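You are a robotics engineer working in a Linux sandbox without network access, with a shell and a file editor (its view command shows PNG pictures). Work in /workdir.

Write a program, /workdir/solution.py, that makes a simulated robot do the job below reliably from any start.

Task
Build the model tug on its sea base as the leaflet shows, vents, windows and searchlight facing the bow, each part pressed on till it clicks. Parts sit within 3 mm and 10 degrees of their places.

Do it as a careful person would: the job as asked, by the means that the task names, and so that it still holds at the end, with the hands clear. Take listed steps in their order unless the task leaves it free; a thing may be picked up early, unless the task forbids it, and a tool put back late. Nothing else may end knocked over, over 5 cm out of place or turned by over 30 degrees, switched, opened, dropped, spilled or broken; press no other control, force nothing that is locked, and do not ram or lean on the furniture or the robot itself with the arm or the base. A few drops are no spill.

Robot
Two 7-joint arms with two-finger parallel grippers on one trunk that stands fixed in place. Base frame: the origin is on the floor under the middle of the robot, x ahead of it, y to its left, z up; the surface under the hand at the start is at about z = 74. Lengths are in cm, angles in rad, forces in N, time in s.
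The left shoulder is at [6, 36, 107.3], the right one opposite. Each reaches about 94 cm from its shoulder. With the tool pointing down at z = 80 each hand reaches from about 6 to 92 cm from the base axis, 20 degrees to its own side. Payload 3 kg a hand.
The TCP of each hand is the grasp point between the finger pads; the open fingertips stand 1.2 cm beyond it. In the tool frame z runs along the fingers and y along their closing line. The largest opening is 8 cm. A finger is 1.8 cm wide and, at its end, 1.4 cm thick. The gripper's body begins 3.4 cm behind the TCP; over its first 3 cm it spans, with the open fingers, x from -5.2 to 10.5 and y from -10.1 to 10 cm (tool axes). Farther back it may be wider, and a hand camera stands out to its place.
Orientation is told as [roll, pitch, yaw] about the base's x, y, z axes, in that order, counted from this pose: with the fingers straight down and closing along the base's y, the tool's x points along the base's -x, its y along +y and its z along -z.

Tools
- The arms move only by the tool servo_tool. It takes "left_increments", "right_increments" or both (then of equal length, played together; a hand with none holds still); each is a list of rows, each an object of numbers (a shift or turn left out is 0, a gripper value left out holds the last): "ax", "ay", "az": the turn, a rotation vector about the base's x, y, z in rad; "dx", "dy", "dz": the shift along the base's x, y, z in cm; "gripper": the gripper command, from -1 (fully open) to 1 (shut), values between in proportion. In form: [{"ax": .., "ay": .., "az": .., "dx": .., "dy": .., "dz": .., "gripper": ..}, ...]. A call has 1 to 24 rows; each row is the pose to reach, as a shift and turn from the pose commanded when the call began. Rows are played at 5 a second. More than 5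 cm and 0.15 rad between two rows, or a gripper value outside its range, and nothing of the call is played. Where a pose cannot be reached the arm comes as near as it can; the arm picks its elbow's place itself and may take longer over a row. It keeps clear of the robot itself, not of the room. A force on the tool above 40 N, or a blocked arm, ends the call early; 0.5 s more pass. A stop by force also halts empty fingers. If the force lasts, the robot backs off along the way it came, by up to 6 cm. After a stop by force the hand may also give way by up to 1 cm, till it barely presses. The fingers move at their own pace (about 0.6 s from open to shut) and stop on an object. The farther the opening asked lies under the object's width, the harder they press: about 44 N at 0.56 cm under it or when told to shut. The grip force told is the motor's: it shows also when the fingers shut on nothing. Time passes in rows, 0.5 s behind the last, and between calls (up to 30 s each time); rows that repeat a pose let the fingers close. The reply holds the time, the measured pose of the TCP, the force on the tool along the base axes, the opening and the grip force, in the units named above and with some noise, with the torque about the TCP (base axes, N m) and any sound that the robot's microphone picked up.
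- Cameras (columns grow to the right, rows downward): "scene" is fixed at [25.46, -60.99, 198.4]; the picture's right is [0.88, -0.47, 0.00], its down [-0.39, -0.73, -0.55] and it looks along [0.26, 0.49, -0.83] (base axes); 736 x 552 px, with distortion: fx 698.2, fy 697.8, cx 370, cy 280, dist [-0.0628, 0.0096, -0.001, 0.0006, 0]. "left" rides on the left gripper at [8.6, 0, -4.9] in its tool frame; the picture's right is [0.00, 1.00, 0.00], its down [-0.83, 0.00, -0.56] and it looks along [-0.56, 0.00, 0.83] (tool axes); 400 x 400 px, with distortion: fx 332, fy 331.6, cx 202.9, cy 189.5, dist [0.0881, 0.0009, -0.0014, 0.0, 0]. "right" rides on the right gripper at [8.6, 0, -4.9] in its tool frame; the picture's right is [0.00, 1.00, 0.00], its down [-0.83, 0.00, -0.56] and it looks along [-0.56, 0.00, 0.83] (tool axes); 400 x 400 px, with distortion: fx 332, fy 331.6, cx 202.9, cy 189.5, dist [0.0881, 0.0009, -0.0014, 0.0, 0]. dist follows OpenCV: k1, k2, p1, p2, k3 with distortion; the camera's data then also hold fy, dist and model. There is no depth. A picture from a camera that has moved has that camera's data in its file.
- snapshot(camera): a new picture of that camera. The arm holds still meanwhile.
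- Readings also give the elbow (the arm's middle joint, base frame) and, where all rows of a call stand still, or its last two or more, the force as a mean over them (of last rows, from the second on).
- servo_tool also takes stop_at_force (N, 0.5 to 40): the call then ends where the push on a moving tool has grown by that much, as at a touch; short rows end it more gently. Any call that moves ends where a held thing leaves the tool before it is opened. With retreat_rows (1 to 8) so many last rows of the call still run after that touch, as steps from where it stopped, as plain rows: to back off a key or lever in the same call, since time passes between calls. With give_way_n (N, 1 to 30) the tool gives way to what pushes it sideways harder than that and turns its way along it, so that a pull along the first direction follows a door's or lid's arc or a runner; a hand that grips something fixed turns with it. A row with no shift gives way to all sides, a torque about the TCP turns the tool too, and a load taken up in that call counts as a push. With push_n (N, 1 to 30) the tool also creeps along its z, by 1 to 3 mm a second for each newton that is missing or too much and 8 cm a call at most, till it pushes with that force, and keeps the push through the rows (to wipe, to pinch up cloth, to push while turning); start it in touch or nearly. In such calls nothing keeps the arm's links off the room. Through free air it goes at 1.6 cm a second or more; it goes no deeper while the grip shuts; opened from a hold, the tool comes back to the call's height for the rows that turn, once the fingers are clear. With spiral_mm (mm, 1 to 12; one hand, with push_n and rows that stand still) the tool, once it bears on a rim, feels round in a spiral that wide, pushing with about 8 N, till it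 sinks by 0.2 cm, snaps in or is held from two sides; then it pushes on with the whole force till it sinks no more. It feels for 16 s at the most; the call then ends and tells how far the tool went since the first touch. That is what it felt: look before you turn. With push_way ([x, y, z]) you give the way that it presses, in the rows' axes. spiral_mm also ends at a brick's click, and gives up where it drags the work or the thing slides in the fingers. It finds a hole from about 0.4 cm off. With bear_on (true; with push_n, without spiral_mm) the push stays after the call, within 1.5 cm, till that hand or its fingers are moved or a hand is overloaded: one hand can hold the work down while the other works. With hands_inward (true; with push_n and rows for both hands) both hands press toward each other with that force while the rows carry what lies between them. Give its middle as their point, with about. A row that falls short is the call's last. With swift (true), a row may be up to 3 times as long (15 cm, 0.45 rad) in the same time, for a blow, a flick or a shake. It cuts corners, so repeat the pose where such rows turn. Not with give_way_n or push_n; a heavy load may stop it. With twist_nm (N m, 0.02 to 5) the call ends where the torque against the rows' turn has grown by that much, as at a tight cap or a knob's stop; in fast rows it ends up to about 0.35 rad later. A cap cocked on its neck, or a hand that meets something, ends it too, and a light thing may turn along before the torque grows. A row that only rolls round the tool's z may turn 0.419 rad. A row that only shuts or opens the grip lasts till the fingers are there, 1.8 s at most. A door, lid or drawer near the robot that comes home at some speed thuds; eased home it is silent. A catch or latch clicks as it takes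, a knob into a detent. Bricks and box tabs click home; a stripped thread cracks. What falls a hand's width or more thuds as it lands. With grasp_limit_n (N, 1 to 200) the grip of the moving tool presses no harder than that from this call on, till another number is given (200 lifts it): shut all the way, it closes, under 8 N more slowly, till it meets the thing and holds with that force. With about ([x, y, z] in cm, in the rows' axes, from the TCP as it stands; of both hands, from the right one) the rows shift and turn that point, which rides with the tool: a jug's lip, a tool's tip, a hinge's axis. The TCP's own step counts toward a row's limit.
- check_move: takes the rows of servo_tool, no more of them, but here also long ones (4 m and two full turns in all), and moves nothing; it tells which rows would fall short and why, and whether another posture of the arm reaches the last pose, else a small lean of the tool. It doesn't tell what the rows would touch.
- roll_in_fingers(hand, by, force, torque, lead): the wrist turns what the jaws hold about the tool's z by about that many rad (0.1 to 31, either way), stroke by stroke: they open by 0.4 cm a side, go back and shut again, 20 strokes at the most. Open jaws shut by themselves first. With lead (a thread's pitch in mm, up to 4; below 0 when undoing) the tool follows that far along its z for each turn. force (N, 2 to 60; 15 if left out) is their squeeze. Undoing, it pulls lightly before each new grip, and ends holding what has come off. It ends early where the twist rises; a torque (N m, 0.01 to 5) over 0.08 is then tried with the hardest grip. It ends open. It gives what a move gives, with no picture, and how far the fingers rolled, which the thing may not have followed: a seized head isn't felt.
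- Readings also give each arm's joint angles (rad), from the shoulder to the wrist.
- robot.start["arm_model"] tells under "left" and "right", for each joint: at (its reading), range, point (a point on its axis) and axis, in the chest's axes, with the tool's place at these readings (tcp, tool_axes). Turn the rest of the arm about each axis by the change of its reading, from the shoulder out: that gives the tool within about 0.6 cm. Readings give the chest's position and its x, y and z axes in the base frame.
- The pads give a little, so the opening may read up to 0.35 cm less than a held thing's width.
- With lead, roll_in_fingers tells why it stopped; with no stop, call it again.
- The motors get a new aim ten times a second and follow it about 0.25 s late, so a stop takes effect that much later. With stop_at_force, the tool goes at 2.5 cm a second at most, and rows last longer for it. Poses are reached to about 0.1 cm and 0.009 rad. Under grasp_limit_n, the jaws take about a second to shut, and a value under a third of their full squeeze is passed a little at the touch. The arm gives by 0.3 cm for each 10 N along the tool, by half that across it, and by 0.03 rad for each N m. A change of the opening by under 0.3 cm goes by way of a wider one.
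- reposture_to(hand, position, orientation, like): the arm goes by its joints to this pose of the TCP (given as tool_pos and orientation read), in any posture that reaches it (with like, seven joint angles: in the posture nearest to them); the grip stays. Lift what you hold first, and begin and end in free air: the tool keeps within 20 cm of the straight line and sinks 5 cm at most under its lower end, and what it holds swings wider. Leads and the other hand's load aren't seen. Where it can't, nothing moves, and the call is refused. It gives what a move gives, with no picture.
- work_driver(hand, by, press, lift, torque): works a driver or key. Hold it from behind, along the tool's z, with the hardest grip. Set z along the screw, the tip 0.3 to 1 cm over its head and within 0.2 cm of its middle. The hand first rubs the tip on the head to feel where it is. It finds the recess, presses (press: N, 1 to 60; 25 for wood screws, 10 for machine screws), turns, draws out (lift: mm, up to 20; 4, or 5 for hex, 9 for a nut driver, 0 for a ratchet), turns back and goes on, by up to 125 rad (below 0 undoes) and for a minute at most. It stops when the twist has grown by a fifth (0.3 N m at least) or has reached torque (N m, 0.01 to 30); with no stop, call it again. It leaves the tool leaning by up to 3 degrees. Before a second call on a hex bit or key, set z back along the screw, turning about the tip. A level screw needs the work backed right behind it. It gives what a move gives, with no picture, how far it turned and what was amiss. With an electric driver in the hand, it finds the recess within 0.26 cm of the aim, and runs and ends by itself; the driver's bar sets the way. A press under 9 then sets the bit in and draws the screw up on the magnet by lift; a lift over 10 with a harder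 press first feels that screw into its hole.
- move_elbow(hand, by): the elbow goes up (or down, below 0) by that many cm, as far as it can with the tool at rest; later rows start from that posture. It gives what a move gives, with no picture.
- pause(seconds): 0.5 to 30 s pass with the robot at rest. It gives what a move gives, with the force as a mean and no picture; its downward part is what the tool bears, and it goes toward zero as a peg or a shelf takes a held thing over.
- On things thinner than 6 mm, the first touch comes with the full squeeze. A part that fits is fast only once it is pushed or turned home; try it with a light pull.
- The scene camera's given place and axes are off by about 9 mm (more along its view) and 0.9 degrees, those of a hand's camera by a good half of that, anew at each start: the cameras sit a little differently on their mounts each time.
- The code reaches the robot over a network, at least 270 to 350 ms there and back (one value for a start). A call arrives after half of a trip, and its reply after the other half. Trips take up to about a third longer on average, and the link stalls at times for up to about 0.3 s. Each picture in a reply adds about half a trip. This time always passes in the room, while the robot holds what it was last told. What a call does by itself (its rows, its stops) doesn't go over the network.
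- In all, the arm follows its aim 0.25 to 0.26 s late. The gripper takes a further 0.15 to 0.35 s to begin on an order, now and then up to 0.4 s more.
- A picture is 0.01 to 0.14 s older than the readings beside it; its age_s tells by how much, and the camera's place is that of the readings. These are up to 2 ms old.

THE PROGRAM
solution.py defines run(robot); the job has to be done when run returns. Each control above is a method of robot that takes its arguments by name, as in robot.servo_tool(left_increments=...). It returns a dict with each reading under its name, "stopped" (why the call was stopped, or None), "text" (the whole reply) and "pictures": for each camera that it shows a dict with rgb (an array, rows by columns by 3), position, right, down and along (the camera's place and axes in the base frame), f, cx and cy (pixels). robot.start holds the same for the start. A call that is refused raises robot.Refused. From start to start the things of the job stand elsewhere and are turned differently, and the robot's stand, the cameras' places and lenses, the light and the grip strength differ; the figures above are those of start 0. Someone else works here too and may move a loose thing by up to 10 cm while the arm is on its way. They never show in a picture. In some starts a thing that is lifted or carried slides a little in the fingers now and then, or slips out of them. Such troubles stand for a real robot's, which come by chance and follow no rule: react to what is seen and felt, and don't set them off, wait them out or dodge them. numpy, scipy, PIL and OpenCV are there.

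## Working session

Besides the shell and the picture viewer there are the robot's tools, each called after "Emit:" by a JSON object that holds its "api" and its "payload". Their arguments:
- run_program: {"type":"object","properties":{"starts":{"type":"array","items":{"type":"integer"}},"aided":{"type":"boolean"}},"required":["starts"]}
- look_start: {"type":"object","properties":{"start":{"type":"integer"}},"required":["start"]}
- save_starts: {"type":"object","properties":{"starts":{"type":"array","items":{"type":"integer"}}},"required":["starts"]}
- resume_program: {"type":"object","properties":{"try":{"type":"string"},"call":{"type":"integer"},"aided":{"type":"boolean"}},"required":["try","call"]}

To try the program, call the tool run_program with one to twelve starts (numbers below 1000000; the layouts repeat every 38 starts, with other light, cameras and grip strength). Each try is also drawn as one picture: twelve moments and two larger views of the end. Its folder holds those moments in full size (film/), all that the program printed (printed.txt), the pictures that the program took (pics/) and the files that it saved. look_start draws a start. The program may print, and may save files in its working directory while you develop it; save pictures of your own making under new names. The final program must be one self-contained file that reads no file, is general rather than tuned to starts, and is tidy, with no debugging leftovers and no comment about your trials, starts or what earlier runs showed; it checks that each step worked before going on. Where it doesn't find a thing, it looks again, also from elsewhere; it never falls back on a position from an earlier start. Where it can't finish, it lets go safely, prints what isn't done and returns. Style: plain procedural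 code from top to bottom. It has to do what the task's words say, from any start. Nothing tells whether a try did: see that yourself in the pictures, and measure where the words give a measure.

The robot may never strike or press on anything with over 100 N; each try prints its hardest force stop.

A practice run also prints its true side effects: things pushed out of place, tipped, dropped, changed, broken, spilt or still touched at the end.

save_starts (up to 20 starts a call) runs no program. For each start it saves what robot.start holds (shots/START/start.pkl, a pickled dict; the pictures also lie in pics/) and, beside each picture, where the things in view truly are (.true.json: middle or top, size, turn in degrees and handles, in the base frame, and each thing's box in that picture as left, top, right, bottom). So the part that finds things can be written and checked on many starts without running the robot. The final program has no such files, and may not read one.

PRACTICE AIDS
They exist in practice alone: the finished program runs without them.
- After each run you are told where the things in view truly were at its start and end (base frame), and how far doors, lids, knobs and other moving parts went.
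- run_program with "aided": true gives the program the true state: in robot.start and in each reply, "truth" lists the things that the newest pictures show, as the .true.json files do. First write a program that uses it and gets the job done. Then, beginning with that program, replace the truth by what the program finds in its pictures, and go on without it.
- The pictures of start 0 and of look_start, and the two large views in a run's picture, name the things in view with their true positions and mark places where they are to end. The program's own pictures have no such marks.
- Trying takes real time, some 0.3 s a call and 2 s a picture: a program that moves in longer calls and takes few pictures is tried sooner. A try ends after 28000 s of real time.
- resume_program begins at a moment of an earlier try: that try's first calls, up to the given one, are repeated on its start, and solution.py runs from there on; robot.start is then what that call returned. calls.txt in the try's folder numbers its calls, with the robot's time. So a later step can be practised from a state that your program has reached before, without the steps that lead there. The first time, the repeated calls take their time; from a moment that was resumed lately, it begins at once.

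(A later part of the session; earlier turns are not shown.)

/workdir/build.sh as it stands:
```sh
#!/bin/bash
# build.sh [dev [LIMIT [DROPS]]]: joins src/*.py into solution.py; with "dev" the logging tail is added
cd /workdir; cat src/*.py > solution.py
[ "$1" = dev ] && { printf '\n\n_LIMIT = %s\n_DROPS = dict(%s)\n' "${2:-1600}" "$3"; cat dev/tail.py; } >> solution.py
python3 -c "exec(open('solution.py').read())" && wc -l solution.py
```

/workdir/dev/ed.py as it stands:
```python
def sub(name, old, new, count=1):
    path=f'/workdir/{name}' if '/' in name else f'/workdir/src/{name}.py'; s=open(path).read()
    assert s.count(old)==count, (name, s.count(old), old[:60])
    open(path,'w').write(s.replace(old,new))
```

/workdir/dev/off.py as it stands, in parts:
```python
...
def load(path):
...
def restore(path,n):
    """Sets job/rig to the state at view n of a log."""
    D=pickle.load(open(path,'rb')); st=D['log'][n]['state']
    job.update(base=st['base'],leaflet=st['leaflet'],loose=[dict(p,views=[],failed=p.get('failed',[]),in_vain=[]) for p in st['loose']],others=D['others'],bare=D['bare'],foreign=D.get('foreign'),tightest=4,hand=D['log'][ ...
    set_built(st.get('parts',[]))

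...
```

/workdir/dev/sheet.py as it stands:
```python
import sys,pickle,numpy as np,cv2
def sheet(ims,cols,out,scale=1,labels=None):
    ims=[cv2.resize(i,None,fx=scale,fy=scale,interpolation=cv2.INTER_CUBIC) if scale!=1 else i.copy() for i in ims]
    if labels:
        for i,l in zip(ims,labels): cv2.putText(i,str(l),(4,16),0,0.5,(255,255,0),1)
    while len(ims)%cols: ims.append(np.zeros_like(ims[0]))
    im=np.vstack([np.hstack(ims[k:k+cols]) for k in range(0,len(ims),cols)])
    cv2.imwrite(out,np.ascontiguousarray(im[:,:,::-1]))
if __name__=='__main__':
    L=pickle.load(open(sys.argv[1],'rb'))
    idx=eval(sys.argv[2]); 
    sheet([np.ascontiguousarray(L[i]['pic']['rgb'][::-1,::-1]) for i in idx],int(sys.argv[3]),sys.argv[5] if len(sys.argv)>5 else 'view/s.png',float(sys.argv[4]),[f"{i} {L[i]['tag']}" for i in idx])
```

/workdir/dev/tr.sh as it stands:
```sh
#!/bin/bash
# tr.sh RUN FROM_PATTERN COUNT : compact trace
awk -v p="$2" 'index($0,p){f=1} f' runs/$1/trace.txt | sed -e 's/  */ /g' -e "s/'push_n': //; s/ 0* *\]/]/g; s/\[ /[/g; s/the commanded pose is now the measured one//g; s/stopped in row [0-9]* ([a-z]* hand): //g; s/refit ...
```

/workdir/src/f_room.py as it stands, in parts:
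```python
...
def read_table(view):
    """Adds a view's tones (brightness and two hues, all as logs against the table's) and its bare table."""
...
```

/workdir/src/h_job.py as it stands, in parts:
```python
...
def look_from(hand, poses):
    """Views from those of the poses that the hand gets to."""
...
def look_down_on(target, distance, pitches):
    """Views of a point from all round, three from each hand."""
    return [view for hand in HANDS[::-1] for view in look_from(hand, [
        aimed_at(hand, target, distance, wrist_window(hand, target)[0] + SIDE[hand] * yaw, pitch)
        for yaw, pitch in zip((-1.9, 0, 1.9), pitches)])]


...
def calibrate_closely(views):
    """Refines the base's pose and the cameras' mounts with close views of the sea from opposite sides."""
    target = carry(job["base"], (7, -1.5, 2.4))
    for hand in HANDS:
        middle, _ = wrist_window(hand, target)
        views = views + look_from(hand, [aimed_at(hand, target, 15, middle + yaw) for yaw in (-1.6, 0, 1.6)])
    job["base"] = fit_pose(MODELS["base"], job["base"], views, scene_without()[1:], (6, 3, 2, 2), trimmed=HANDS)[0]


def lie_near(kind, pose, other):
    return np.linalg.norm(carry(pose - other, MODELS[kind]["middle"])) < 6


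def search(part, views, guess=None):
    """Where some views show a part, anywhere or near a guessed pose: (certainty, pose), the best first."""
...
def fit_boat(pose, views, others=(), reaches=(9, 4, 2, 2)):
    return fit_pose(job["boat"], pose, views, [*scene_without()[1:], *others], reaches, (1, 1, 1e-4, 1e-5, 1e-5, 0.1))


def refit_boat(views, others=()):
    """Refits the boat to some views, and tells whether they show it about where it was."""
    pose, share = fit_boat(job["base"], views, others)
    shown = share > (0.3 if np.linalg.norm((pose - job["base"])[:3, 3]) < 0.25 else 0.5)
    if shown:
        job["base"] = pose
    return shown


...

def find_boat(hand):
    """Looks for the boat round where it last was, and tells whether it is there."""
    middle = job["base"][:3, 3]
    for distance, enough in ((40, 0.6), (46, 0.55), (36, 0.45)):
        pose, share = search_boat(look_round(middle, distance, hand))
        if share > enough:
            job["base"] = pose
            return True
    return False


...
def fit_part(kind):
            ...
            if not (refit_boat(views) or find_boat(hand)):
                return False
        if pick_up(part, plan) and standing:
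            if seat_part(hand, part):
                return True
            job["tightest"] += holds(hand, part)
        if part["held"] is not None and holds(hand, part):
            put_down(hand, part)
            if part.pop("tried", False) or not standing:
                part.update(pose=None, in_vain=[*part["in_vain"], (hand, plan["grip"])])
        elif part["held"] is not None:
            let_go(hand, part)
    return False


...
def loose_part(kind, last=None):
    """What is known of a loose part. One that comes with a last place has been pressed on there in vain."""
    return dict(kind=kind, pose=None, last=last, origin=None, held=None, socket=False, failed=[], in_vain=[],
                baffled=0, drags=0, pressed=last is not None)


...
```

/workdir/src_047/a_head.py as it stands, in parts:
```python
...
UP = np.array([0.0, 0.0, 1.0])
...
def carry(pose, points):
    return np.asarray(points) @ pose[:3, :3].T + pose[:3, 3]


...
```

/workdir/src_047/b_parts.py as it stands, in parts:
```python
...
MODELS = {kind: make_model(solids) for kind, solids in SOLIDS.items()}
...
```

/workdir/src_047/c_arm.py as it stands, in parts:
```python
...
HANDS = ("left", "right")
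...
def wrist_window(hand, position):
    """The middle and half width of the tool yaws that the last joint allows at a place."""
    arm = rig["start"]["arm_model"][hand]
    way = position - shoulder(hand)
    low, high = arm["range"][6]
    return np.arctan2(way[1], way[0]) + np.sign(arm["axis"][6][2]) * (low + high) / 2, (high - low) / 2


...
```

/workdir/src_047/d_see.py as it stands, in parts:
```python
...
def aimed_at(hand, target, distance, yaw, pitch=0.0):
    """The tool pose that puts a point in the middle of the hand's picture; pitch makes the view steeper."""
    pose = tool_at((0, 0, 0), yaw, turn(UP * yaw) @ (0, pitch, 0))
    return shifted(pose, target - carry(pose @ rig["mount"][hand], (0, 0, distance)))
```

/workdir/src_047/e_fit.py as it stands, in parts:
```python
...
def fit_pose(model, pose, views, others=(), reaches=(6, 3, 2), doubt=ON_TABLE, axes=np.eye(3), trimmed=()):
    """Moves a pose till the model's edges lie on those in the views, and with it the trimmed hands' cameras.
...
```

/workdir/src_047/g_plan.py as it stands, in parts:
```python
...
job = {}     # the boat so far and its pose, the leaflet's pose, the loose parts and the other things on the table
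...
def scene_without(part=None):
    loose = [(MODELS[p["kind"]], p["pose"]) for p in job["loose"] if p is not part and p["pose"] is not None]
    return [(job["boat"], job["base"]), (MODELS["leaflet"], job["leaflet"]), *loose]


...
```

```bash
cd /workdir && cat src/g_plan.py
```

```text
# ---------------------------------------------------------------- planning grips and paths

job = {}     # the boat so far and its pose, the leaflet's pose, the loose parts and the other things on the table
GAP = 1.6    # how much wider than a part the fingers open to take it
RELEASE_GAP = 1.2
TIP_ROOM = 0.2  # how far the fingertips stay over what a part stands on
REGRIP = 4   # the cost of putting a part down to take it anew
RESCUE = 14  # the cost of a grip that only gets a fallen part out of a tight place
HOPELESS = 20  # the cost of a grip by which a part cannot be seated
HOVER = 2.0  # the height over its seat from which a part is lined up
PITCHES, ROLLS = np.radians([0, 11, -11, 22, -22, 32, -32, 42, -42]), np.radians([0, 8, -8, 15, -15, 22, -22])


def stands(pose):
    return tilt_of(pose) < 0.45


def scene_without(part=None):
    loose = [(MODELS[p["kind"]], p["pose"]) for p in job["loose"] if p is not part and p["pose"] is not None]
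    return [(job["boat"], job["base"]), (MODELS["leaflet"], job["leaflet"]), *loose]


def cloud(model, pose):
    if "cloud" not in model:
        model["cloud"] = np.vstack([model["corners"], skin_of(model, int(200 * model["radius"]))[0]])
    return carry(pose, model["cloud"])


def hand_model(width):
    return make_model([(block(*box.T.ravel()), UNKNOWN) for box in hand_boxes(width)])


OPEN_HAND = hand_model(8)


def obstacles(part=None):
    return np.vstack([job["others"], *[cloud(*thing) for thing in scene_without(part)]])


def near(points, place, radius=34):
    return points[np.linalg.norm(points[:, :2] - place[:2], axis=1) < radius]


def gaps(pose, boxes, points):
    """How far each of some boxes, given in a pose's frame, stays from the points and from the table."""
    local = pose[:3, :3].T @ (points - pose[:3, 3]).T
    for axis in (2, 0, 1):
        local = local[:, (local[axis] > boxes[:, 0, axis].min() - 2) & (local[axis] < boxes[:, 1, axis].max() + 2)]
    x, y, z = (np.maximum(boxes[:, :1, axis] - local[axis], local[axis] - boxes[:, 1:, axis]) for axis in range(3))
    return (np.maximum(np.maximum(x, y), z).min(1, initial=2),
            (boxes * pose[2, :3]).min(1).sum(1) + pose[2, 3] - TABLE_Z)


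def clearances(hand, pose, boxes, points):
    """The gaps of some boxes on a tool, followed by those of the forearm's end."""
    along = pose[:3, 2]
    aside = unit(np.cross(along, shoulder(hand) - pose[:3, 3]))
    wrist = pose_of(pose[:3, 3] - WRIST_BACK * along, np.c_[np.cross(aside, along), aside, along])
    return np.hstack([gaps(pose, boxes, points), gaps(wrist, FOREARM_BOXES, points)])


def awkwardness(hand, pose, width, points):
    """The cost of working at a tool pose, and of the way in and out; infinite where the hand cannot."""
    spare, room, boxes = np.inf, np.inf, hand_boxes(width)
    for shift in (0 * UP, -3 * pose[:3, 2], 3 * UP, 9 * UP - 4 * pose[:3, 2]):
        spare = min(spare, reach_to_spare(hand, shifted(pose, shift)))
        if spare < 0.3:
            return np.inf
        apart, above = clearances(hand, shifted(pose, shift), boxes, points)
        room = min(room, apart[:6].min() * 4 - 0.2, apart[6:].min(), above[6:].min())
        if room < -0.5 or above.min() < 0.1:
            return np.inf
    return 0.1 * max(0, 4 - spare) + max(0, 1.5 - spare) + 0.6 * max(0, 1.5 - room) + 8 * max(0, 0.6 - room)


def can_see(hand, tool, point):
    """Whether the boat leaves a point in sight of a hand's camera."""
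    return in_sight(job["boat"], job["base"], (tool @ rig["mount"][hand])[:3, 3], point)[0]


def best_seat(hand, held, kind, width, points):
    """The easiest way to seat a part that lies so in the hand: (cost, its pose on the base)."""
    def cost(place):
        tool = job["base"] @ place @ inverse(held)
        blind = not can_see(hand, tool, (job["base"] @ place)[:3, 3] + 0.8 * UP)
        return awkwardness(hand, tool, width + RELEASE_GAP, points) + 1.5 * blind

    count = SYMMETRY.get(kind, 1)
    places = [upright(*job["seat"], 2 * np.pi * k / count) for k in range(count)]
    return min(((cost(place), place) for place in places), key=first)


def seating_cost(hand, part, grip, width, points, otherwise):
    """What it costs to seat a part by a grip, or what it costs otherwise if that is too tight a fit.
    As long as a socket has not been seen, this is a mean over its turns."""
    turns = np.radians((0, 30, 60)) if part["kind"] in ROUND and not part["socket"] else (0,)
    costs = [best_seat(hand, inverse(grip) @ upright(0, 0, 0, yaw), part["kind"], width, points)[0] for yaw in turns]
    return np.mean([cost if cost < job["tightest"] else otherwise for cost in costs])


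def tool_turn(yaw, pitch=0.0, roll=0.0):
    return turn(UP * yaw) @ turn((0, pitch, 0)) @ turn((roll, 0, 0)) @ TOOL_DOWN


def lowest_points(rotation, width):
    """How high the lowest points of the fingers and of the rest of the hand are over the TCP."""
    lowest = (hand_boxes(width) * rotation[2]).min(1).sum(1)
    return np.array([lowest[:6].min(), lowest[6:].min()])


def standing_grips(kind):
    """Ways to take a standing part, as (cost, the tool's pose in its frame, width), the plainest first."""
    grips = []
    rolls = ROLLS[:1] if kind in SLENDER else ROLLS
    for (angle, x, z, width, dislike), side, pitch, roll in product(GRIPS[kind], (90, -90), PITCHES, rolls):
        rotation = tool_turn(np.radians(angle + side), pitch, roll)
        fingers, body = z + lowest_points(rotation, width + GAP)
        raised = max(0, TIP_ROOM - fingers)
        if raised < (0.8 if kind in LONG else 0.5) and body + raised > 0.4:
            cost = dislike + 2 * abs(pitch) + (4 if kind == "hull" else 12) * abs(roll)
            grips.append((cost, pose_of((x, 0, z + raised), rotation), width))
    return sorted(grips, key=first)


def held_edgewise(kind, held):
    """Whether a long part has a finger on its underside. It is then set down aslant on its edge and nudged over."""
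    return kind in LONG and abs(held[1, 2]) > 0.8


def best_release(kind, held, width):
    """How to let a held part go so that it ends most nearly upright, seen from the place on the table:
    (cost, the tool's pose, how far the part falls, the pose in which it comes to rest)."""
    model, nudged, releases = MODELS[kind], held_edgewise(kind, held), []
    leans = [*product(range(-50, 51, 5), [0]), *product([0], (-33, 33) if nudged else range(-55, 56, 10))]
    for rotation in [held[:3, :3].T] + [tool_turn(0, *np.radians(lean)) for lean in leans]:
        pose, lean = set_down(model, rotation @ held[:3, :3]), tilt_of(rotation @ TOOL_DOWN)
        tool = pose @ inverse(held)
        fall = max(0, *((0.15, 0.7) - lowest_points(rotation, width + RELEASE_GAP) - tool[2, 3]))
        if lean < 1 and fall < 5:
            freed = turn(0.5 * (nudged and fall == 0) * np.cross(rotation[:, 2], UP)) @ pose[:3, :3]
            rested = tipped_to_rest(model, freed)
            swing = turn_vector(rested @ freed.T)
            unlucky = tipped_to_rest(model, turn(-0.12 * unit(swing)) @ freed)
            cost = (3 * (tilt_of(rested) + max(tilt_of(rested), tilt_of(unlucky))) + 2 * np.linalg.norm(swing)
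                    + fall * (2 if kind in SLENDER else 1) + 0.5 * lean)
            releases.append((cost, shifted(tool, fall * UP), fall, set_down(model, rested)))
    return min(releases, key=first)


def pad_gap(model, grip, side):
    """How far from the TCP one finger's pad meets a part, by a grip given in the part's frame."""
    pad = carry(grip, [(x, 0, z) for x, z in product(np.linspace(-0.9, 0.9, 13), np.linspace(-0.3, 1.2, 11))])
    eye = carry(grip, (0, 500 * side, 0))
    return 500 - cast(model, np.eye(4), eye, unit(pad - eye))[0].min()


def grips_across(model, up, place, line):
    """Grips at a place on a fallen part that close along a line, all in the part's frame: (lean, grip, width)."""
    for side, pitch in product((1, -1), np.radians([0, 12, -12, 24, -24, 38, -38, 50, -50])):
        along = turn(pitch * line) @ unit((line @ up) * line - up)
        grip = pose_of(place - 0.45 * along, np.c_[np.cross(side * line, along), side * line, along])
        fingers = (hand_boxes(np.ptp(model["corners"] @ line) + GAP)[:6] * (up @ grip[:3, :3])).min(1).sum(1).min()
        grip = shifted(grip, up * max(0, (model["corners"] @ up).min() + TIP_ROOM - grip[:3, 3] @ up - fingers))
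        plus, minus = pad_gap(model, grip, 1), pad_gap(model, grip, -1)
        if 0.3 < plus + minus < 8 - GAP:
            yield abs(pitch), grip @ pose_of((0, (plus - minus) / 2, 0)), plus + minus


def lying_grips(kind, pose):
    """Ways to take a part that has fallen over. The better they serve to stand it up, the less they cost; the dearest
    serve only to get it out of a tight place, or to turn it by shutting on it askew."""
    model, up, grips = MODELS[kind], pose[2, :3], []
    lines = [(line, False) for line in np.eye(3) if abs(line @ up) < 0.45]
    if kind in (*ROUND, "vent", "mast") and abs(up[2]) < 0.8:
        across = unit(np.cross(up, UP))
        lines = [(turn(np.radians(angle) * up) @ across, angle % 90 > 0) for angle in (0, 90, 40, -40)]
    for line, askew in lines:
        if (abs(line[2]) < 0.5 and not askew) or kind in LONG:
            upper_edge = np.sign(up[1]) * (model["high"][1] - 0.2) * (abs(line[2]) > 0.5)
            for lean, grip, width in grips_across(model, up, np.insert(LYING_GRIPS[kind], 1, upper_edge), line):
                grips.append((best_release(kind, inverse(grip), width)[0] + 0.5 * lean, grip, width))
        aside = unit(np.cross(line, up))
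        for share in (0, 0.3, -0.3, 0.48, -0.48):
            place = model["middle"] + share * np.ptp(model["corners"] @ aside) * aside
            grips += [(RESCUE + 3 * askew + lean + 9 * share ** 2, grip, width)
                      for lean, grip, width in grips_across(model, up, place, line)]
    return sorted(grips, key=first)


def grips_for(kind, pose):
    return standing_grips(kind) if stands(pose) else lying_grips(kind, pose)


def best_grip(part, pose, grips, points, by_detour=None):
    """The best of some grips for a part at a pose, or None. Seating it counts too, if the cost is given
    of doing so by a detour over the table."""
    model, best = MODELS[part["kind"]], dict(cost=np.inf)
    around = near(np.vstack([points, cloud(model, pose)]), pose[:3, 3])
    at_seat = near(points, carry(job["base"], job["seat"]))
    for (cost, grip, width), hand in product(grips, HANDS):
        cost += 0.01 * abs(pose[1, 3] - 36 * SIDE[hand])
        cost += sum(2 for other, tool in part["failed"] if other == hand and np.abs(tool - pose @ grip).max() < 0.6)
        cost += sum(1 + (other == hand) for other, tried in part["in_vain"] if tried[2, :3] @ grip[2, :3] > 0.995)
        if cost < best["cost"]:
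            blind = not can_see(hand, pose @ grip @ pose_of((0, 0, -4)), carry(pose, model["middle"]) + 0.5 * UP)
            cost += awkwardness(hand, pose @ grip, width + GAP, around) + 1.5 * blind
        if cost < best["cost"] and by_detour:
            cost += seating_cost(hand, part, grip, width, at_seat, by_detour)
        if cost < best["cost"]:
            best = dict(cost=cost, hand=hand, grip=grip, width=width)
    return best if best["cost"] < np.inf else None


def drag_ways(part, points):
    """The free ways along which a part can be drawn, first those after which it is easiest to take."""
    start, ways = part["pose"], []
    skin, grips = cloud(MODELS[part["kind"]], start), grips_for(part["kind"], start)[:36]
    tree = cKDTree(points[points[:, 2] > skin[:, 2].min() + 0.3])
    present = tree.query(skin)[0].min()
    for distance, heading in product((4, 7), np.arange(12) * np.pi / 6):
        way = distance * turn(UP * heading)[:, 0]
        rooms = [tree.query(skin + share * way)[0].min() for share in (0.25, 0.5, 0.75, 1)]
        end = shifted(start, way)
        if min(rooms) > min(1.0, present - 0.2) and end[0, 3] > TABLE_FRONT + 4:
            taking = best_grip(part, end, grips, points) or dict(cost=20 + 0.5 * end[0, 3])
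            ways.append((taking["cost"] + 0.05 * distance - 0.3 * min(rooms[-1], 4), way))
    return [way for _, way in sorted(ways, key=first)]


# How shut fingers can bear on a thing: their lean, and the place on their tips that touches it.
FINGERTIPS = [(0, 0), (0, 0.7), (0, -0.7), (0.2, 0.6), (-0.2, -0.6), (0.4, -0.8), (-0.4, 0.8), (0.75, -0.8),
              (-0.75, 0.8)]


def plan_drag(part, points):
    """How shut fingertips can bear on a part and draw it to a better place: (hand, its pose, the way), or None."""
    model, touches = MODELS[part["kind"]], []
    skin, around = cloud(model, part["pose"]), near(points, part["pose"][:3, 3])
    for share in (0, -0.4, 0.4, -0.8, 0.8) if part["kind"] in LONG else (0,):
        place = carry(part["pose"], model["balance"] + (share * model["high"][0], 0, 0))
        place[2] = near(skin, place, 1.2)[:, 2].max()
        for hand, yaw, (pitch, edge) in product(HANDS, np.arange(12) * np.pi / 6, FINGERTIPS):
            tool = pose_of(place, tool_turn(yaw_of(job["base"]) + yaw, pitch)) @ pose_of((-edge, 0, -1.2))
            cost = awkwardness(hand, shifted(tool, 0.3 * UP), 0, around) + abs(pitch) + abs(edge) + 3 * abs(share)
            if cost < np.inf:
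                touches.append((cost, hand, tool))
    for way, (cost, hand, tool) in product(drag_ways(part, points), sorted(touches, key=first)[:12]):
        if all(awkwardness(hand, shifted(tool, 0.3 * UP + share * way), 0, around) < cost + 2 for share in (0.5, 1)):
            return hand, tool, way
    return None


def next_grips(part, stance, points):
    """The few grips that serve best once a part rests in a stance: (cost, hand, grip, width)."""
    at_seat, suited = near(points, carry(job["base"], job["seat"])), []
    for (cost, grip, width), hand in product(grips_for(part["kind"], stance), HANDS):
        if len(suited) < 8 or cost < suited[-1][0]:
            cost += seating_cost(hand, part, grip, width, at_seat, HOPELESS) if stands(stance) else 0
            suited = sorted([*suited, (cost, hand, grip, width)], key=first)[:8]
    return suited


def plan_rest(hand, part, release, stance):
    """A free place on the table, as a pose, where a held part can be let go and taken again a better way; or None."""
    model, points, best = MODELS[part["kind"]], obstacles(part), (np.inf, None)
    suited, tree = next_grips(part, stance, points), cKDTree(points[:, :2])
    places = GRID[::8, ::8][job["bare"][::8, ::8]]
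    merit = (np.minimum(tree.query(places)[0], model["radius"] + 7)
             - 0.15 * np.linalg.norm(places - (58, 8 * SIDE[hand]), axis=1))
    for _ in range(16):
        place = places[merit.argmax()]
        around = near(points, place)
        for yaw in np.arange(12) * np.pi / 6:
            spot = upright(*place, TABLE_Z, yaw)
            cost = awkwardness(hand, spot @ release, part["width"] + RELEASE_GAP, around)
            if cost < best[0] and tree.query(cloud(model, spot @ stance)[:, :2])[0].min() > 1.5:
                cost += min([40] + [more + awkwardness(taker, spot @ stance @ grip, width + GAP, around)
                                    for more, taker, grip, width in suited])
                best = min(best, (cost, spot), key=first)
        if not suited or best[0] < suited[0][0] + 1.2:
            break
        merit[np.linalg.norm(places - place, axis=1) < 7] = -np.inf
    return best[1]


def plan_touch(kind, place, spots):
    """How to reach one of some spots of a seated part with the fingertips: the hand, its pose and its opening."""
    pose, best = job["base"] @ place, (5, None)
    points = near(obstacles(), pose[:3, 3])
    for pitch, (x, z, width), hand, degrees in product(PITCHES[:5], spots, HANDS, range(90, 450, 30)):
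        cost = 4 * abs(pitch) + 0.3 * (degrees % 90 > 0) + 0.5 * (hand != job["hand"]) + 0.1 * width
        if cost < best[0] and (width == 0 or degrees % 180 == 0):
            rotation = tool_turn(np.radians(degrees), pitch)
            tip = (-0.6 * np.sign(rotation[2, 0]) * (pitch != 0), 0.4 * (kind == "mast"), 1.2)
            tool = pose @ pose_of((x, 0, z) - rotation @ tip, rotation)
            cost += awkwardness(hand, shifted(tool, 0.7 * UP), width, points)
            cost += 8 * max(0, 0.3 - gaps(tool, hand_boxes(width)[6:], points)[0].min())
            best = min(best, (cost, (hand, tool, width)), key=first)
    return best[1]


def plan_showing(hand, part, lean):
    """How a hand can show a held part's underside to the other, low over the table and far from its edges, since it
    would roll far after a high fall: the tool's poses with the part upright and leant, and the other's; or None."""
    points, held, best = obstacles(), part["held"], (np.inf, None)
    tree = cKDTree(points)
    for z, yaw, x, y in product((79.5, 81, 83, 86, 89, 93, 98, 104), (0, 0.4, -0.4, 0.8, -0.8), range(47, 76, 4),
                                range(-32, 33, 4)):
        cost = 0.6 * z + abs(yaw) + 0.006 * (x - 63) ** 2 + 0.03 * abs(y - 8 * SIDE[hand])
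        if cost < best[0]:
            leant = tool_at((0, 0, 0), yaw, turn(UP * yaw) @ (-SIDE[hand] * lean, 0, 0))
            leant = shifted(leant, (x, y, z) - carry(leant, held[:3, 3]))
            face = leant @ held
            erect = pose_of(leant[:3, 3], turn(tilt_of(face) * unit(np.cross(face[:3, 2], UP))) @ leant[:3, :3])
            viewpoint = aimed_at(OTHER[hand], face[:3, 3], 15, np.arctan2(face[1, 2], face[0, 2]), -1.1)
            sight = np.linspace((erect @ held)[:3, 3], (viewpoint @ rig["mount"][OTHER[hand]])[:3, 3], 10)
            cost += 0 if tree.query(sight)[0].min() > 3 else np.inf
            for side, tool, width in ((hand, leant, 3), (hand, erect, 3), (OTHER[hand], viewpoint, 8)):
                cost += awkwardness(side, tool, width, points) if cost < best[0] else 0
            best = min(best, (cost, (erect, leant, viewpoint)), key=first)
    return best[1]


def load_of(hand):
    return next((part for part in job["loose"] if part["held"] is not None and hand == job["hand"]), None)


def holds(hand, part):
    return abs(opening(hand) - part["width"]) < 0.5 and opening(hand) > 0.1


def plan_way(hand, goal, boxes, may_rise):
    """The corners of a way up, across and down to a pose on which some boxes on the tool stay clear; or None."""
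    start, best = tool_pose(hand), (0.3, None)
    points = np.vstack([obstacles(), cloud(OPEN_HAND, tool_pose(OTHER[hand]))])
    for rise, bend in product((0, 2, 4, 7, 10, 14, 18, 23, -3, -6, -10, -15, -30), (False, True)):
        level = max(start[2, 3], goal[2, 3]) + rise
        ends = [shifted(start, UP * max(0, level - start[2, 3]) * may_rise),
                shifted(goal, UP * max(0, level - goal[2, 3]))]
        drawn_in = [shifted(pose, (min(0, 62 - pose[0, 3]), 0, 0)) for pose in ends]
        way, room = [ends[0], *drawn_in * bend, ends[1]], 2.0
        for pose in way[:1] * int(ends[0][2, 3] > start[2, 3]) + path_through(hand, way, 0.7):
            room = min(room, clearances(hand, pose, boxes, points).min(), 3 * reach_to_spare(hand, pose) + 1.2)
            if room <= best[0]:
                break
        best = max(best, (room, way), key=first)
        if room >= 2.0:
            break
    return best[1]


def travel(hand, goal, width=None):
    """Moves the tool and what it holds to a pose, clear of everything. Tells whether it got there."""
    boxes, load = hand_boxes(max(opening(hand), width or 0)), load_of(hand)
    gently = {"stop_at_force": 6} if load or clearances(hand, goal, boxes, obstacles()).min() < 2 else {}
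    if load:
        width, corners = None, carry(load["held"], MODELS[load["kind"]]["corners"])
        boxes = np.vstack([boxes, [[corners.min(0), corners.max(0)]]])
    for may_rise in (True, False):
        way = plan_way(hand, goal, boxes, may_rise)
        if way is not None and (way[0][2, 3] < tool_pose(hand)[2, 3] + 0.3 or move(hand, way[0])):
            return move(hand, *way[1:], width=width) and (way[-1][2, 3] < goal[2, 3] + 0.3
                                                          or move(hand, goal, pace=0.6, **gently))
        if load and not holds(hand, load):
            break
    return False
```

```bash
cd /workdir && cat > dev/t67.py <<'EOF'
exec(open('/workdir/dev/off.py').read())
for p in (sorted(glob.glob('runs/047_*/log.pkl'))+sorted(glob.glob('runs/045_*/log.pkl')))[int(sys.argv[1])::2]:
    log,T=load(p); [read_table(v) for v in log[:16]]
    ns=[n for n,v in enumerate(log) if v['tag']=='calibrate_closely']
    restore(p,ns[0]); out=[]
    for n in ns:
        pose,share=fit_boat(job['base'],[read_table(log[n])])
        out.append(f"{share:.2f}/{np.linalg.norm((pose-job['base'])[:3,3]):.1f}")
    print(p[5:17],ns[0],' '.join(out),flush=True)
EOF
export OPENBLAS_NUM_THREADS=1; (python3 dev/t67.py 0 > /tmp/a0 2>&1 & python3 dev/t67.py 1 > /tmp/a1 2>&1; wait); cat /tmp/a0 /tmp/a1; head -40 runs/047_start103/trace.txt | cut -c1-170
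```

```text
047_start102 26 0.92/0.0 0.83/0.0 0.84/0.0 0.92/0.0 0.75/0.0 0.91/0.0
047_start114 26 0.83/0.0 0.76/0.0 0.82/0.0 0.82/0.1 0.71/0.1 0.81/0.1
047_start132 26 0.74/0.0 0.94/0.0 0.90/0.0 0.78/0.1 0.77/0.0 0.72/0.0
047_start134 26 0.85/0.0 0.68/0.0 0.77/0.0 0.81/0.1 0.74/0.0 0.87/0.0
047_start136 26 0.67/0.1 0.84/0.0 0.60/0.1 0.86/0.0 0.88/0.0 0.73/0.1
047_start138 26 0.86/0.0 0.80/0.1 0.84/0.0 0.89/0.0 0.78/0.0 0.87/0.0
045_start82/ 22 0.89/0.0 0.83/0.1 0.88/0.1 0.86/0.1 0.83/0.0 0.76/0.0
045_start84/ 22 0.66/0.1 0.83/0.0 0.60/0.1 0.81/0.1 0.91/0.1 0.65/0.1
045_start86/ 22 0.72/0.1 0.82/0.0 0.63/0.0 0.68/0.0 0.75/0.0 0.70/0.1
045_start88/ 22 0.86/0.0 0.77/0.0 0.81/0.0 0.86/0.1 0.82/0.1 0.84/0.0
045_start90/ 22 0.71/0.0 0.74/0.1 0.74/0.1 0.82/0.0 0.71/0.0 0.86/0.0
045_start92/ 22 0.71/0.1 0.84/0.0 0.60/0.0 0.67/0.0 0.82/0.1 0.77/0.1
047_start103 26 0.70/0.1 0.79/0.0 0.56/0.1 0.07/0.0 0.08/0.2 0.06/0.2
047_start117 26 0.75/0.1 0.82/0.0 0.61/0.1 0.69/0.0 0.86/0.0 0.67/0.0
047_start133 26 0.86/0.0 0.76/0.0 0.67/0.1 0.86/0.1 0.82/0.1 0.95/0.1
047_start135 26 0.71/0.1 0.90/0.0 0.61/0.1 0.72/0.1 0.90/0.0 0.71/0.0
047_start137 26 0.79/0.0 0.87/0.1 0.75/0.0 0.88/0.0 0.71/0.0 0.91/0.1
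047_start139 26 0.71/0.1 0.86/0.0 0.56/0.1 0.65/0.0 0.80/0.0 0.71/0.1
045_start83/ 22 0.90/0.1 0.82/0.1 0.83/0.1 0.83/0.1 0.77/0.0 0.86/0.0
045_start85/ 22 0.67/0.0 0.88/0.0 0.67/0.1 0.72/0.0 0.93/0.1 0.68/0.0
045_start87/ 22 0.74/0.1 0.88/0.0 0.64/0.1 0.66/0.1 0.82/0.1 0.67/0.1
045_start89/ 22 0.92/0.0 0.75/0.1 0.84/0.1 0.86/0.0 0.76/0.1 0.92/0.0
045_start91/ 22 0.70/0.1 0.89/0.0 0.54/0.0 0.67/0.1 0.87/0.1 0.76/0.0
045_start93/ 22 0.88/0.0 0.78/0.1 0.82/0.0 0.87/0.0 0.73/0.0 0.86/0.1
 47    94 calibrate -> [57.91  5.5  74.  ] y-90.0 t0.0 [(array([ 0.28, -0.04,  0.39]), array([0.29, 0.85, 0.31])), (array([-0.35, -0.05,  0.77]), array([ 0.36,  0.53, -0.
 47    94 find_leaflet -> [83.48  2.98 74.  ] y-0.0 t0.0
 47    94 search -> hull 0.50[78.  8. 74.]t0 0.49[78.  8. 74.]t0 0.49[78.  8. 74.]t0
 47    94 search -> deckhouse 0.87[74. 35. 74.]t0 0.42[76. 35. 74.]t0 0.40[72. 35. 74.]t0
 47    94 search -> mast 0.52[ 62. -33.  74.]t0 0.07[81.  1. 74.]t0 0.05[82. 23. 74.]t0
 47    94 search -> smokestack 0.56[ 73. -19.  74.]t0
 47    94 search -> roof 0.72[50. 32. 74.]t0 0.14[85. 42. 74.]t0 0.12[85. 41. 74.]t0
 47    94 search -> wheelhouse 0.64[70. 25. 74.]t0 0.13[ 64. -37.  74.]t0 0.12[ 63. -36.  74.]t0
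 47    94 search -> buoy 0.61[58. 32. 74.]t0 0.08[48. 50. 74.]t0 0.07[48. 50. 74.]t0
 47    94 search -> vent 0.81[71.  3. 74.]t0 0.76[ 66. -21.  74.]t0 0.15[95. 41. 74.]t0
 47    94 search -> vent 0.76[ 66. -21.  74.]t0 0.25[97. 41. 74.]t0 0.25[98. 41. 74.]t0
 47    94 search -> lifeboat 0.56[ 47. -17.  74.]t0 0.05[ 47. -16.  74.]t0 0.03[49. 49. 74.]t0
 47    94 search -> winch 0.53[ 78. -33.  74.]t0 0.15[ 56. -47.  74.]t0 0.15[ 56. -47.  74.]t0
 75   176 calibrate_closely -> 0.72 [57.9  5.5 74. ] y-90.0 t0.0 | err [-2.24  6.11  0.05] y5.0 tilt 0 [(array([ 0.31, -0.05,  0.42]), array([0.24, 0.75, 0.38])), (array(
 75   176 fit_part =========== hull
 81   194  refit_boat -> False #[32] share 0.1 [57.9  5.5 74. ] y-90.0 t0.0 | err [-2.24  6.11  0.05] y5.0 tilt 0
 95   221  find_boat -> False 0.29 [57.9  5.5 74. ] y-90.0 t0.0
 95   221 fit_part -> False
102   235 refit_boat -> False #[39, 40] share 0.21 [57.9  5.5 74. ] y-90.0 t0.0 | err [-2.24  6.11  0.05] y5.0 tilt 0
```

```bash
cd /workdir && dev/tr.sh 047_start133 "== hull" 70 170 | cut -c1-170
```

```text
 75 181 fit_part =========== hull
 81 203 boat True #[32] share 0.79 [56.98 7.36 74.] y-170.7 t0.0 | err [0.18 -0. 0.05] y0.3 tilt 0
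 81 203 grasp [81.5 1.01 74.] y-87.4 t0.0 left cost 3.1 w5.60 [81.5 1.01 76.79] y-86 l[-10. -16.]
 84 210 recheck True #33 share 0.55 cert 0.51 [81.53 0.98 74.] y-87.7 t0.0 | err [0.13 -0.12 -0.05] y-0.7 tilt 0
 88 218 held #34 share 0.35 w5.72 [0.55 -0.81 2.67] | err [-0.21 -0.13 -0.06] y-0.7 tilt 0
 89 221 press_on to [57.18 6.08 79.24] y-169 l[-17. 8.]
 93 232 held #35 share [0.35, 0.53, 0.62] w5.72 [0.77 -1. 3.46] | err [-0.08 0.13 -0.8] y-0.8 tilt 0
 94 232 line_up True share 0.73
 97 241 push_down 10 z80.12 [57.29 6.08] F[-1.5, -0.5, 9.0] open 0
 98 244 push_down 15.0 z80.12 [57.29 6.08] F[1.4, -0.6, 13.2] open 0
 98 244 press_on True
100 248 fit_part True
104 259 > servo l {'stop_at_force': 2} [56.39, 6.06, 81.52] F [0.6, 0.4, 1.3] w 0.0 the force on the tool changed by as much as was asked; the commanded pose now lies on 
104 259 move short left [56.38 6.04 81.05] y-81 l[-0. -0.] at [56.39 6.06 81.52] y-81 l[0. 0.] q [0.23 0.54 0.29 2.07 -0.28 0.57 -0.69]
105 262 push_down 10 z81.52 [56.4 6.05] F[-1.6, 0.1, 9.7] open 1
106 264 touch hull 0.92 open 1
106 264 fit_part =========== hull
106 264 seek hull
126 318 search hull 0.36[57. 6. 77.]t1 0.36[57. 6. 77.]t1 0.25[61. 7. 77.]t0
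133 348 search hull 0.39[58. 6. 77.]t1 0.37[58. 6. 77.]t5 0.33[58. 6. 77.]t5
133 348 seek [57.52 5.97 77.24] y-169.6 t1.1 | err [0.09 -0.05 -0.01] y-0.6 tilt 0
136 360 boat True #[46] share 0.81 [56.84 7.32 74.] y-170.7 t0.0 | err [0.05 -0.04 0.05] y0.3 tilt 0
136 360 grasp [57.52 5.97 77.24] y-169.6 t1.1 left cost 0.3 w5.60 [57.49 5.94 79.54] y10 l[1. -1.]
139 365 recheck True #47 share 0.44 cert 0.36 [57.54 5.97 77.24] y-169.5 t1.1 | err [0.12 -0.06 -0.01] y-0.5 tilt 0
143 373 held #48 share 0.48 w5.53 [-0.03 0.03 2.28] | err [0.13 0.05 0.02] y-0.1 tilt 0
144 376 press_on to [57. 6.11 78.68] y9 l[0. -0.]
147 380 held #49 share [0.33, 0.28, 0.3] w5.53 [-0.03 0.03 2.28] | err [0.11 0.01 -0.04] y0.0 tilt 1
148 380 line_up True share 0.72
150 386 > servo l {10} [57.08, 6.21, 78.65] F [0.0, 2.0, 7.4] w 5.53 ['heard: snap']
150 386 push_down 10 z78.65 [57.08 6.21] F[0.0, 2.0, 7.4] open -1
150 386 press_on True
152 390 fit_part True
152 390 fit_part =========== deckhouse
155 394 boat True #[51] share 0.66 [56.84 7.32 74.] y-170.8 t0.0 | err [0.05 -0.04 0.05] y0.2 tilt 0
155 394 grasp [71.11 37.43 74.] y62.9 t0.0 left cost 0.9 w3.55 [70.2 35.65 75.6] y-117 l[0. -0.]
158 403 recheck True #52 share 0.56 cert 0.84 [71.07 37.46 74.] y62.9 t0.0 | err [-0.03 -0.04 0.04] y-0.1 tilt 0
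162 411 held #53 share 0.63 w3.56 [1.95 -0.07 1.67] | err [0.04 -0.12 0.05] y0.4 tilt 0
163 413 press_on to [58.96 6.5 81.06] y9 l[-0. 0.]
167 423 held #54 share [0.61, 0.47, 0.35] w3.57 [1.94 -0.05 1.64] | err [0.06 -0.01 -0.02] y0.2 tilt 0
168 423 line_up True share 0.77
170 429 > servo l {6} [58.97, 6.5, 81.12] F [0.5, 0.1, 3.3] w 3.57 ['heard: snap']
170 429 push_down 6 z81.12 [58.97 6.5] F[0.5, 0.1, 3.3] open -1
170 429 press_on True
172 433 fit_part True
172 433 fit_part =========== vent
172 433 grasp [65.7 -10.52 74.] y143.0 t0.0 right cost 1.1 w1.20 [65.7 -10.52 76.05] y53 l[9. -7.]
178 450 recheck True #56 share 0.65 cert 0.74 [65.68 -10.51 74.] y142.6 t0.0 | err [-0.02 -0.01 0.02] y-0.4 tilt 0
182 457 held #57 share 0.84 w1.2 [0.38 -0.05 2.04] | err [-0.06 0.05 0.02] y-0.7 tilt 1
183 460 press_on to [59.32 5.43 83.68] y99 l[11. 2.]
187 467 held #58 share [0.53, 0.51, 0.49] w1.2 [0.42 -0.06 2.24] | err [-0.06 0.04 -0.24] y-0.9 tilt 1
187 467 boat True #[58] share 0.68 [56.67 7.38 74.] y-170.9 t0.0 | err [-0.13 0.02 0.05] y0.1 tilt 0
190 476 > servo r {3} [59.33, 5.45, 83.74] F [3.5, 0.6, 1.2] w 1.2 ['heard: snap']
190 476 push_down 3 z83.74 [59.33 5.45] F[3.5, 0.6, 1.2] open -1
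190 476 press_on True
192 480 fit_part True
192 480 fit_part =========== vent
192 480 grasp [85.01 -26.93 74.] y110.2 t0.0 right cost 5.9 w1.20 [85.01 -26.93 76.05] y-10 l[-0. -0.]
196 491 recheck True #59 share 0.72 cert 0.77 [85. -26.91 74.] y112.4 t0.0 | err [-0. -0.11 0.02] y-1.6 tilt 0
200 499 held #60 share 0.82 w1.28 [-0.01 -0.06 2.02] | err [0.06 -0.04 -0.08] y-0.5 tilt 3
201 502 press_on to [58.81 7.59 83.62] y69 l[-0. -0.]
205 511 held #61 share [0.54, 0.57, 0.42] w1.28 [-0.01 -0.05 2.09] | err [-0.11 0.12 -0.16] y-0.8 tilt 3
205 511 boat True #[61] share 0.67 [56.7 7.32 74.] y-170.8 t0.0 | err [-0.09 -0.04 0.05] y0.2 tilt 0
207 516 > servo r {3} [59.01, 7.54, 83.66] F [1.6, 0.7, 1.1] w 1.27 ['heard: snap']
207 516 push_down 3 z83.66 [59.01 7.54] F[1.6, 0.7, 1.1] open -1
207 516 press_on True
209 520 fit_part True
209 520 fit_part =========== lifeboat
209 520 grasp [59.01 -7.48 74.] y138.5 t0.0 right cost 0.7 w1.55 [59.01 -7.48 75.45] y139 l[0. 0.]
213 528 recheck True #62 share 0.86 cert 0.4 [58.97 -7.46 74.] y138.6 t0.0 | err [-0.03 -0.06 0.07] y-0.4 tilt 0
217 535 held #63 share 0.9 w1.47 [0.03 -0.08 1.43] | err [-0.18 0.01 -0.07] y-0.1 tilt 1
```

```bash
cd /workdir && cat > /tmp/e1.py <<'EOF'
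exec(open('/workdir/dev/ed.py').read())
sub('h_job','''    """Refines the base's pose and the cameras' mounts with close views of the sea from opposite sides."""
    target = carry(job["base"], (7, -1.5, 2.4))
    for hand in HANDS:
        middle, _ = wrist_window(hand, target)
        views = views + look_from(hand, [aimed_at(hand, target, 15, middle + yaw) for yaw in (-1.6, 0, 1.6)])
    job["base"] = fit_pose(MODELS["base"], job["base"], views, scene_without()[1:], (6, 3, 2, 2), trimmed=HANDS)[0]
''','''    """Refines the base's pose and the cameras' mounts with close views of the sea from opposite sides.
    If the base has been moved meanwhile, all views of it are taken anew."""
    for _ in range(3):
        target, close = carry(job["base"], (7, -1.5, 2.4)), []
        for hand in HANDS:
            middle, _ = wrist_window(hand, target)
            close += look_from(hand, [aimed_at(hand, target, 15, middle + yaw) for yaw in (-1.6, 0, 1.6)])
        if all(map(boat_unmoved, close)) or not find_boat():
            break
        views = look_down_on(job["base"][:3, 3] + 2 * UP, 28, (0.15, 0, 0.15))
    job["base"], _ = fit_pose(MODELS["base"], job["base"], views + close, scene_without()[1:], (6, 3, 2, 2),
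                              trimmed=HANDS)
''')
sub('h_job','''def refit_boat(views, others=()):''','''def boat_unmoved(view):
    pose, share = fit_boat(job["base"], [view])
    return share > 0.35 and np.linalg.norm((pose - job["base"])[:3, 3]) < 0.3


def refit_boat(views, others=()):''')
sub('h_job','def find_boat(hand):','def find_boat(hand=None):')
sub('h_job','''            if part.pop("tried", False) or not standing:
                part.update(pose=None, in_vain=[*part["in_vain"], (hand, plan["grip"])])
''','''            if part["tried"]:
                find_boat(hand)
            if part["tried"] or not standing:
                part.update(pose=None, tried=False, in_vain=[*part["in_vain"], (hand, plan["grip"])])
''')
sub('h_job','''                baffled=0, drags=0, pressed=last is not None)''','''                baffled=0, drags=0, tried=False, pressed=last is not None)''')
EOF
python3 /tmp/e1.py; awk 'length>120' src/*.py; grep -n "tried" src/*.py; ./build.sh dev 2600 ''
```

```text
src/f_room.py:172:# A poor fit is tried again from these turns and shifts.
src/f_room.py:214:    things it is sought only standing. The hinted poses are tried too."""
src/g_plan.py:205:        cost += sum(1 + (other == hand) for other, tried in part["in_vain"] if tried[2, :3] @ grip[2, :3] > 0.995)
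src/h_job.py:437:    """Shifts and twists with which to feel for a peg. The twists are tried where the part came down deepest."""
src/h_job.py:530:        part.update(socket=False, tried=True)
src/h_job.py:569:            if part["tried"]:
src/h_job.py:571:            if part["tried"] or not standing:
src/h_job.py:572:                part.update(pose=None, tried=False, in_vain=[*part["in_vain"], (hand, plan["grip"])])
src/h_job.py:602:                baffled=0, drags=0, tried=False, pressed=last is not None)
2046 solution.py
```

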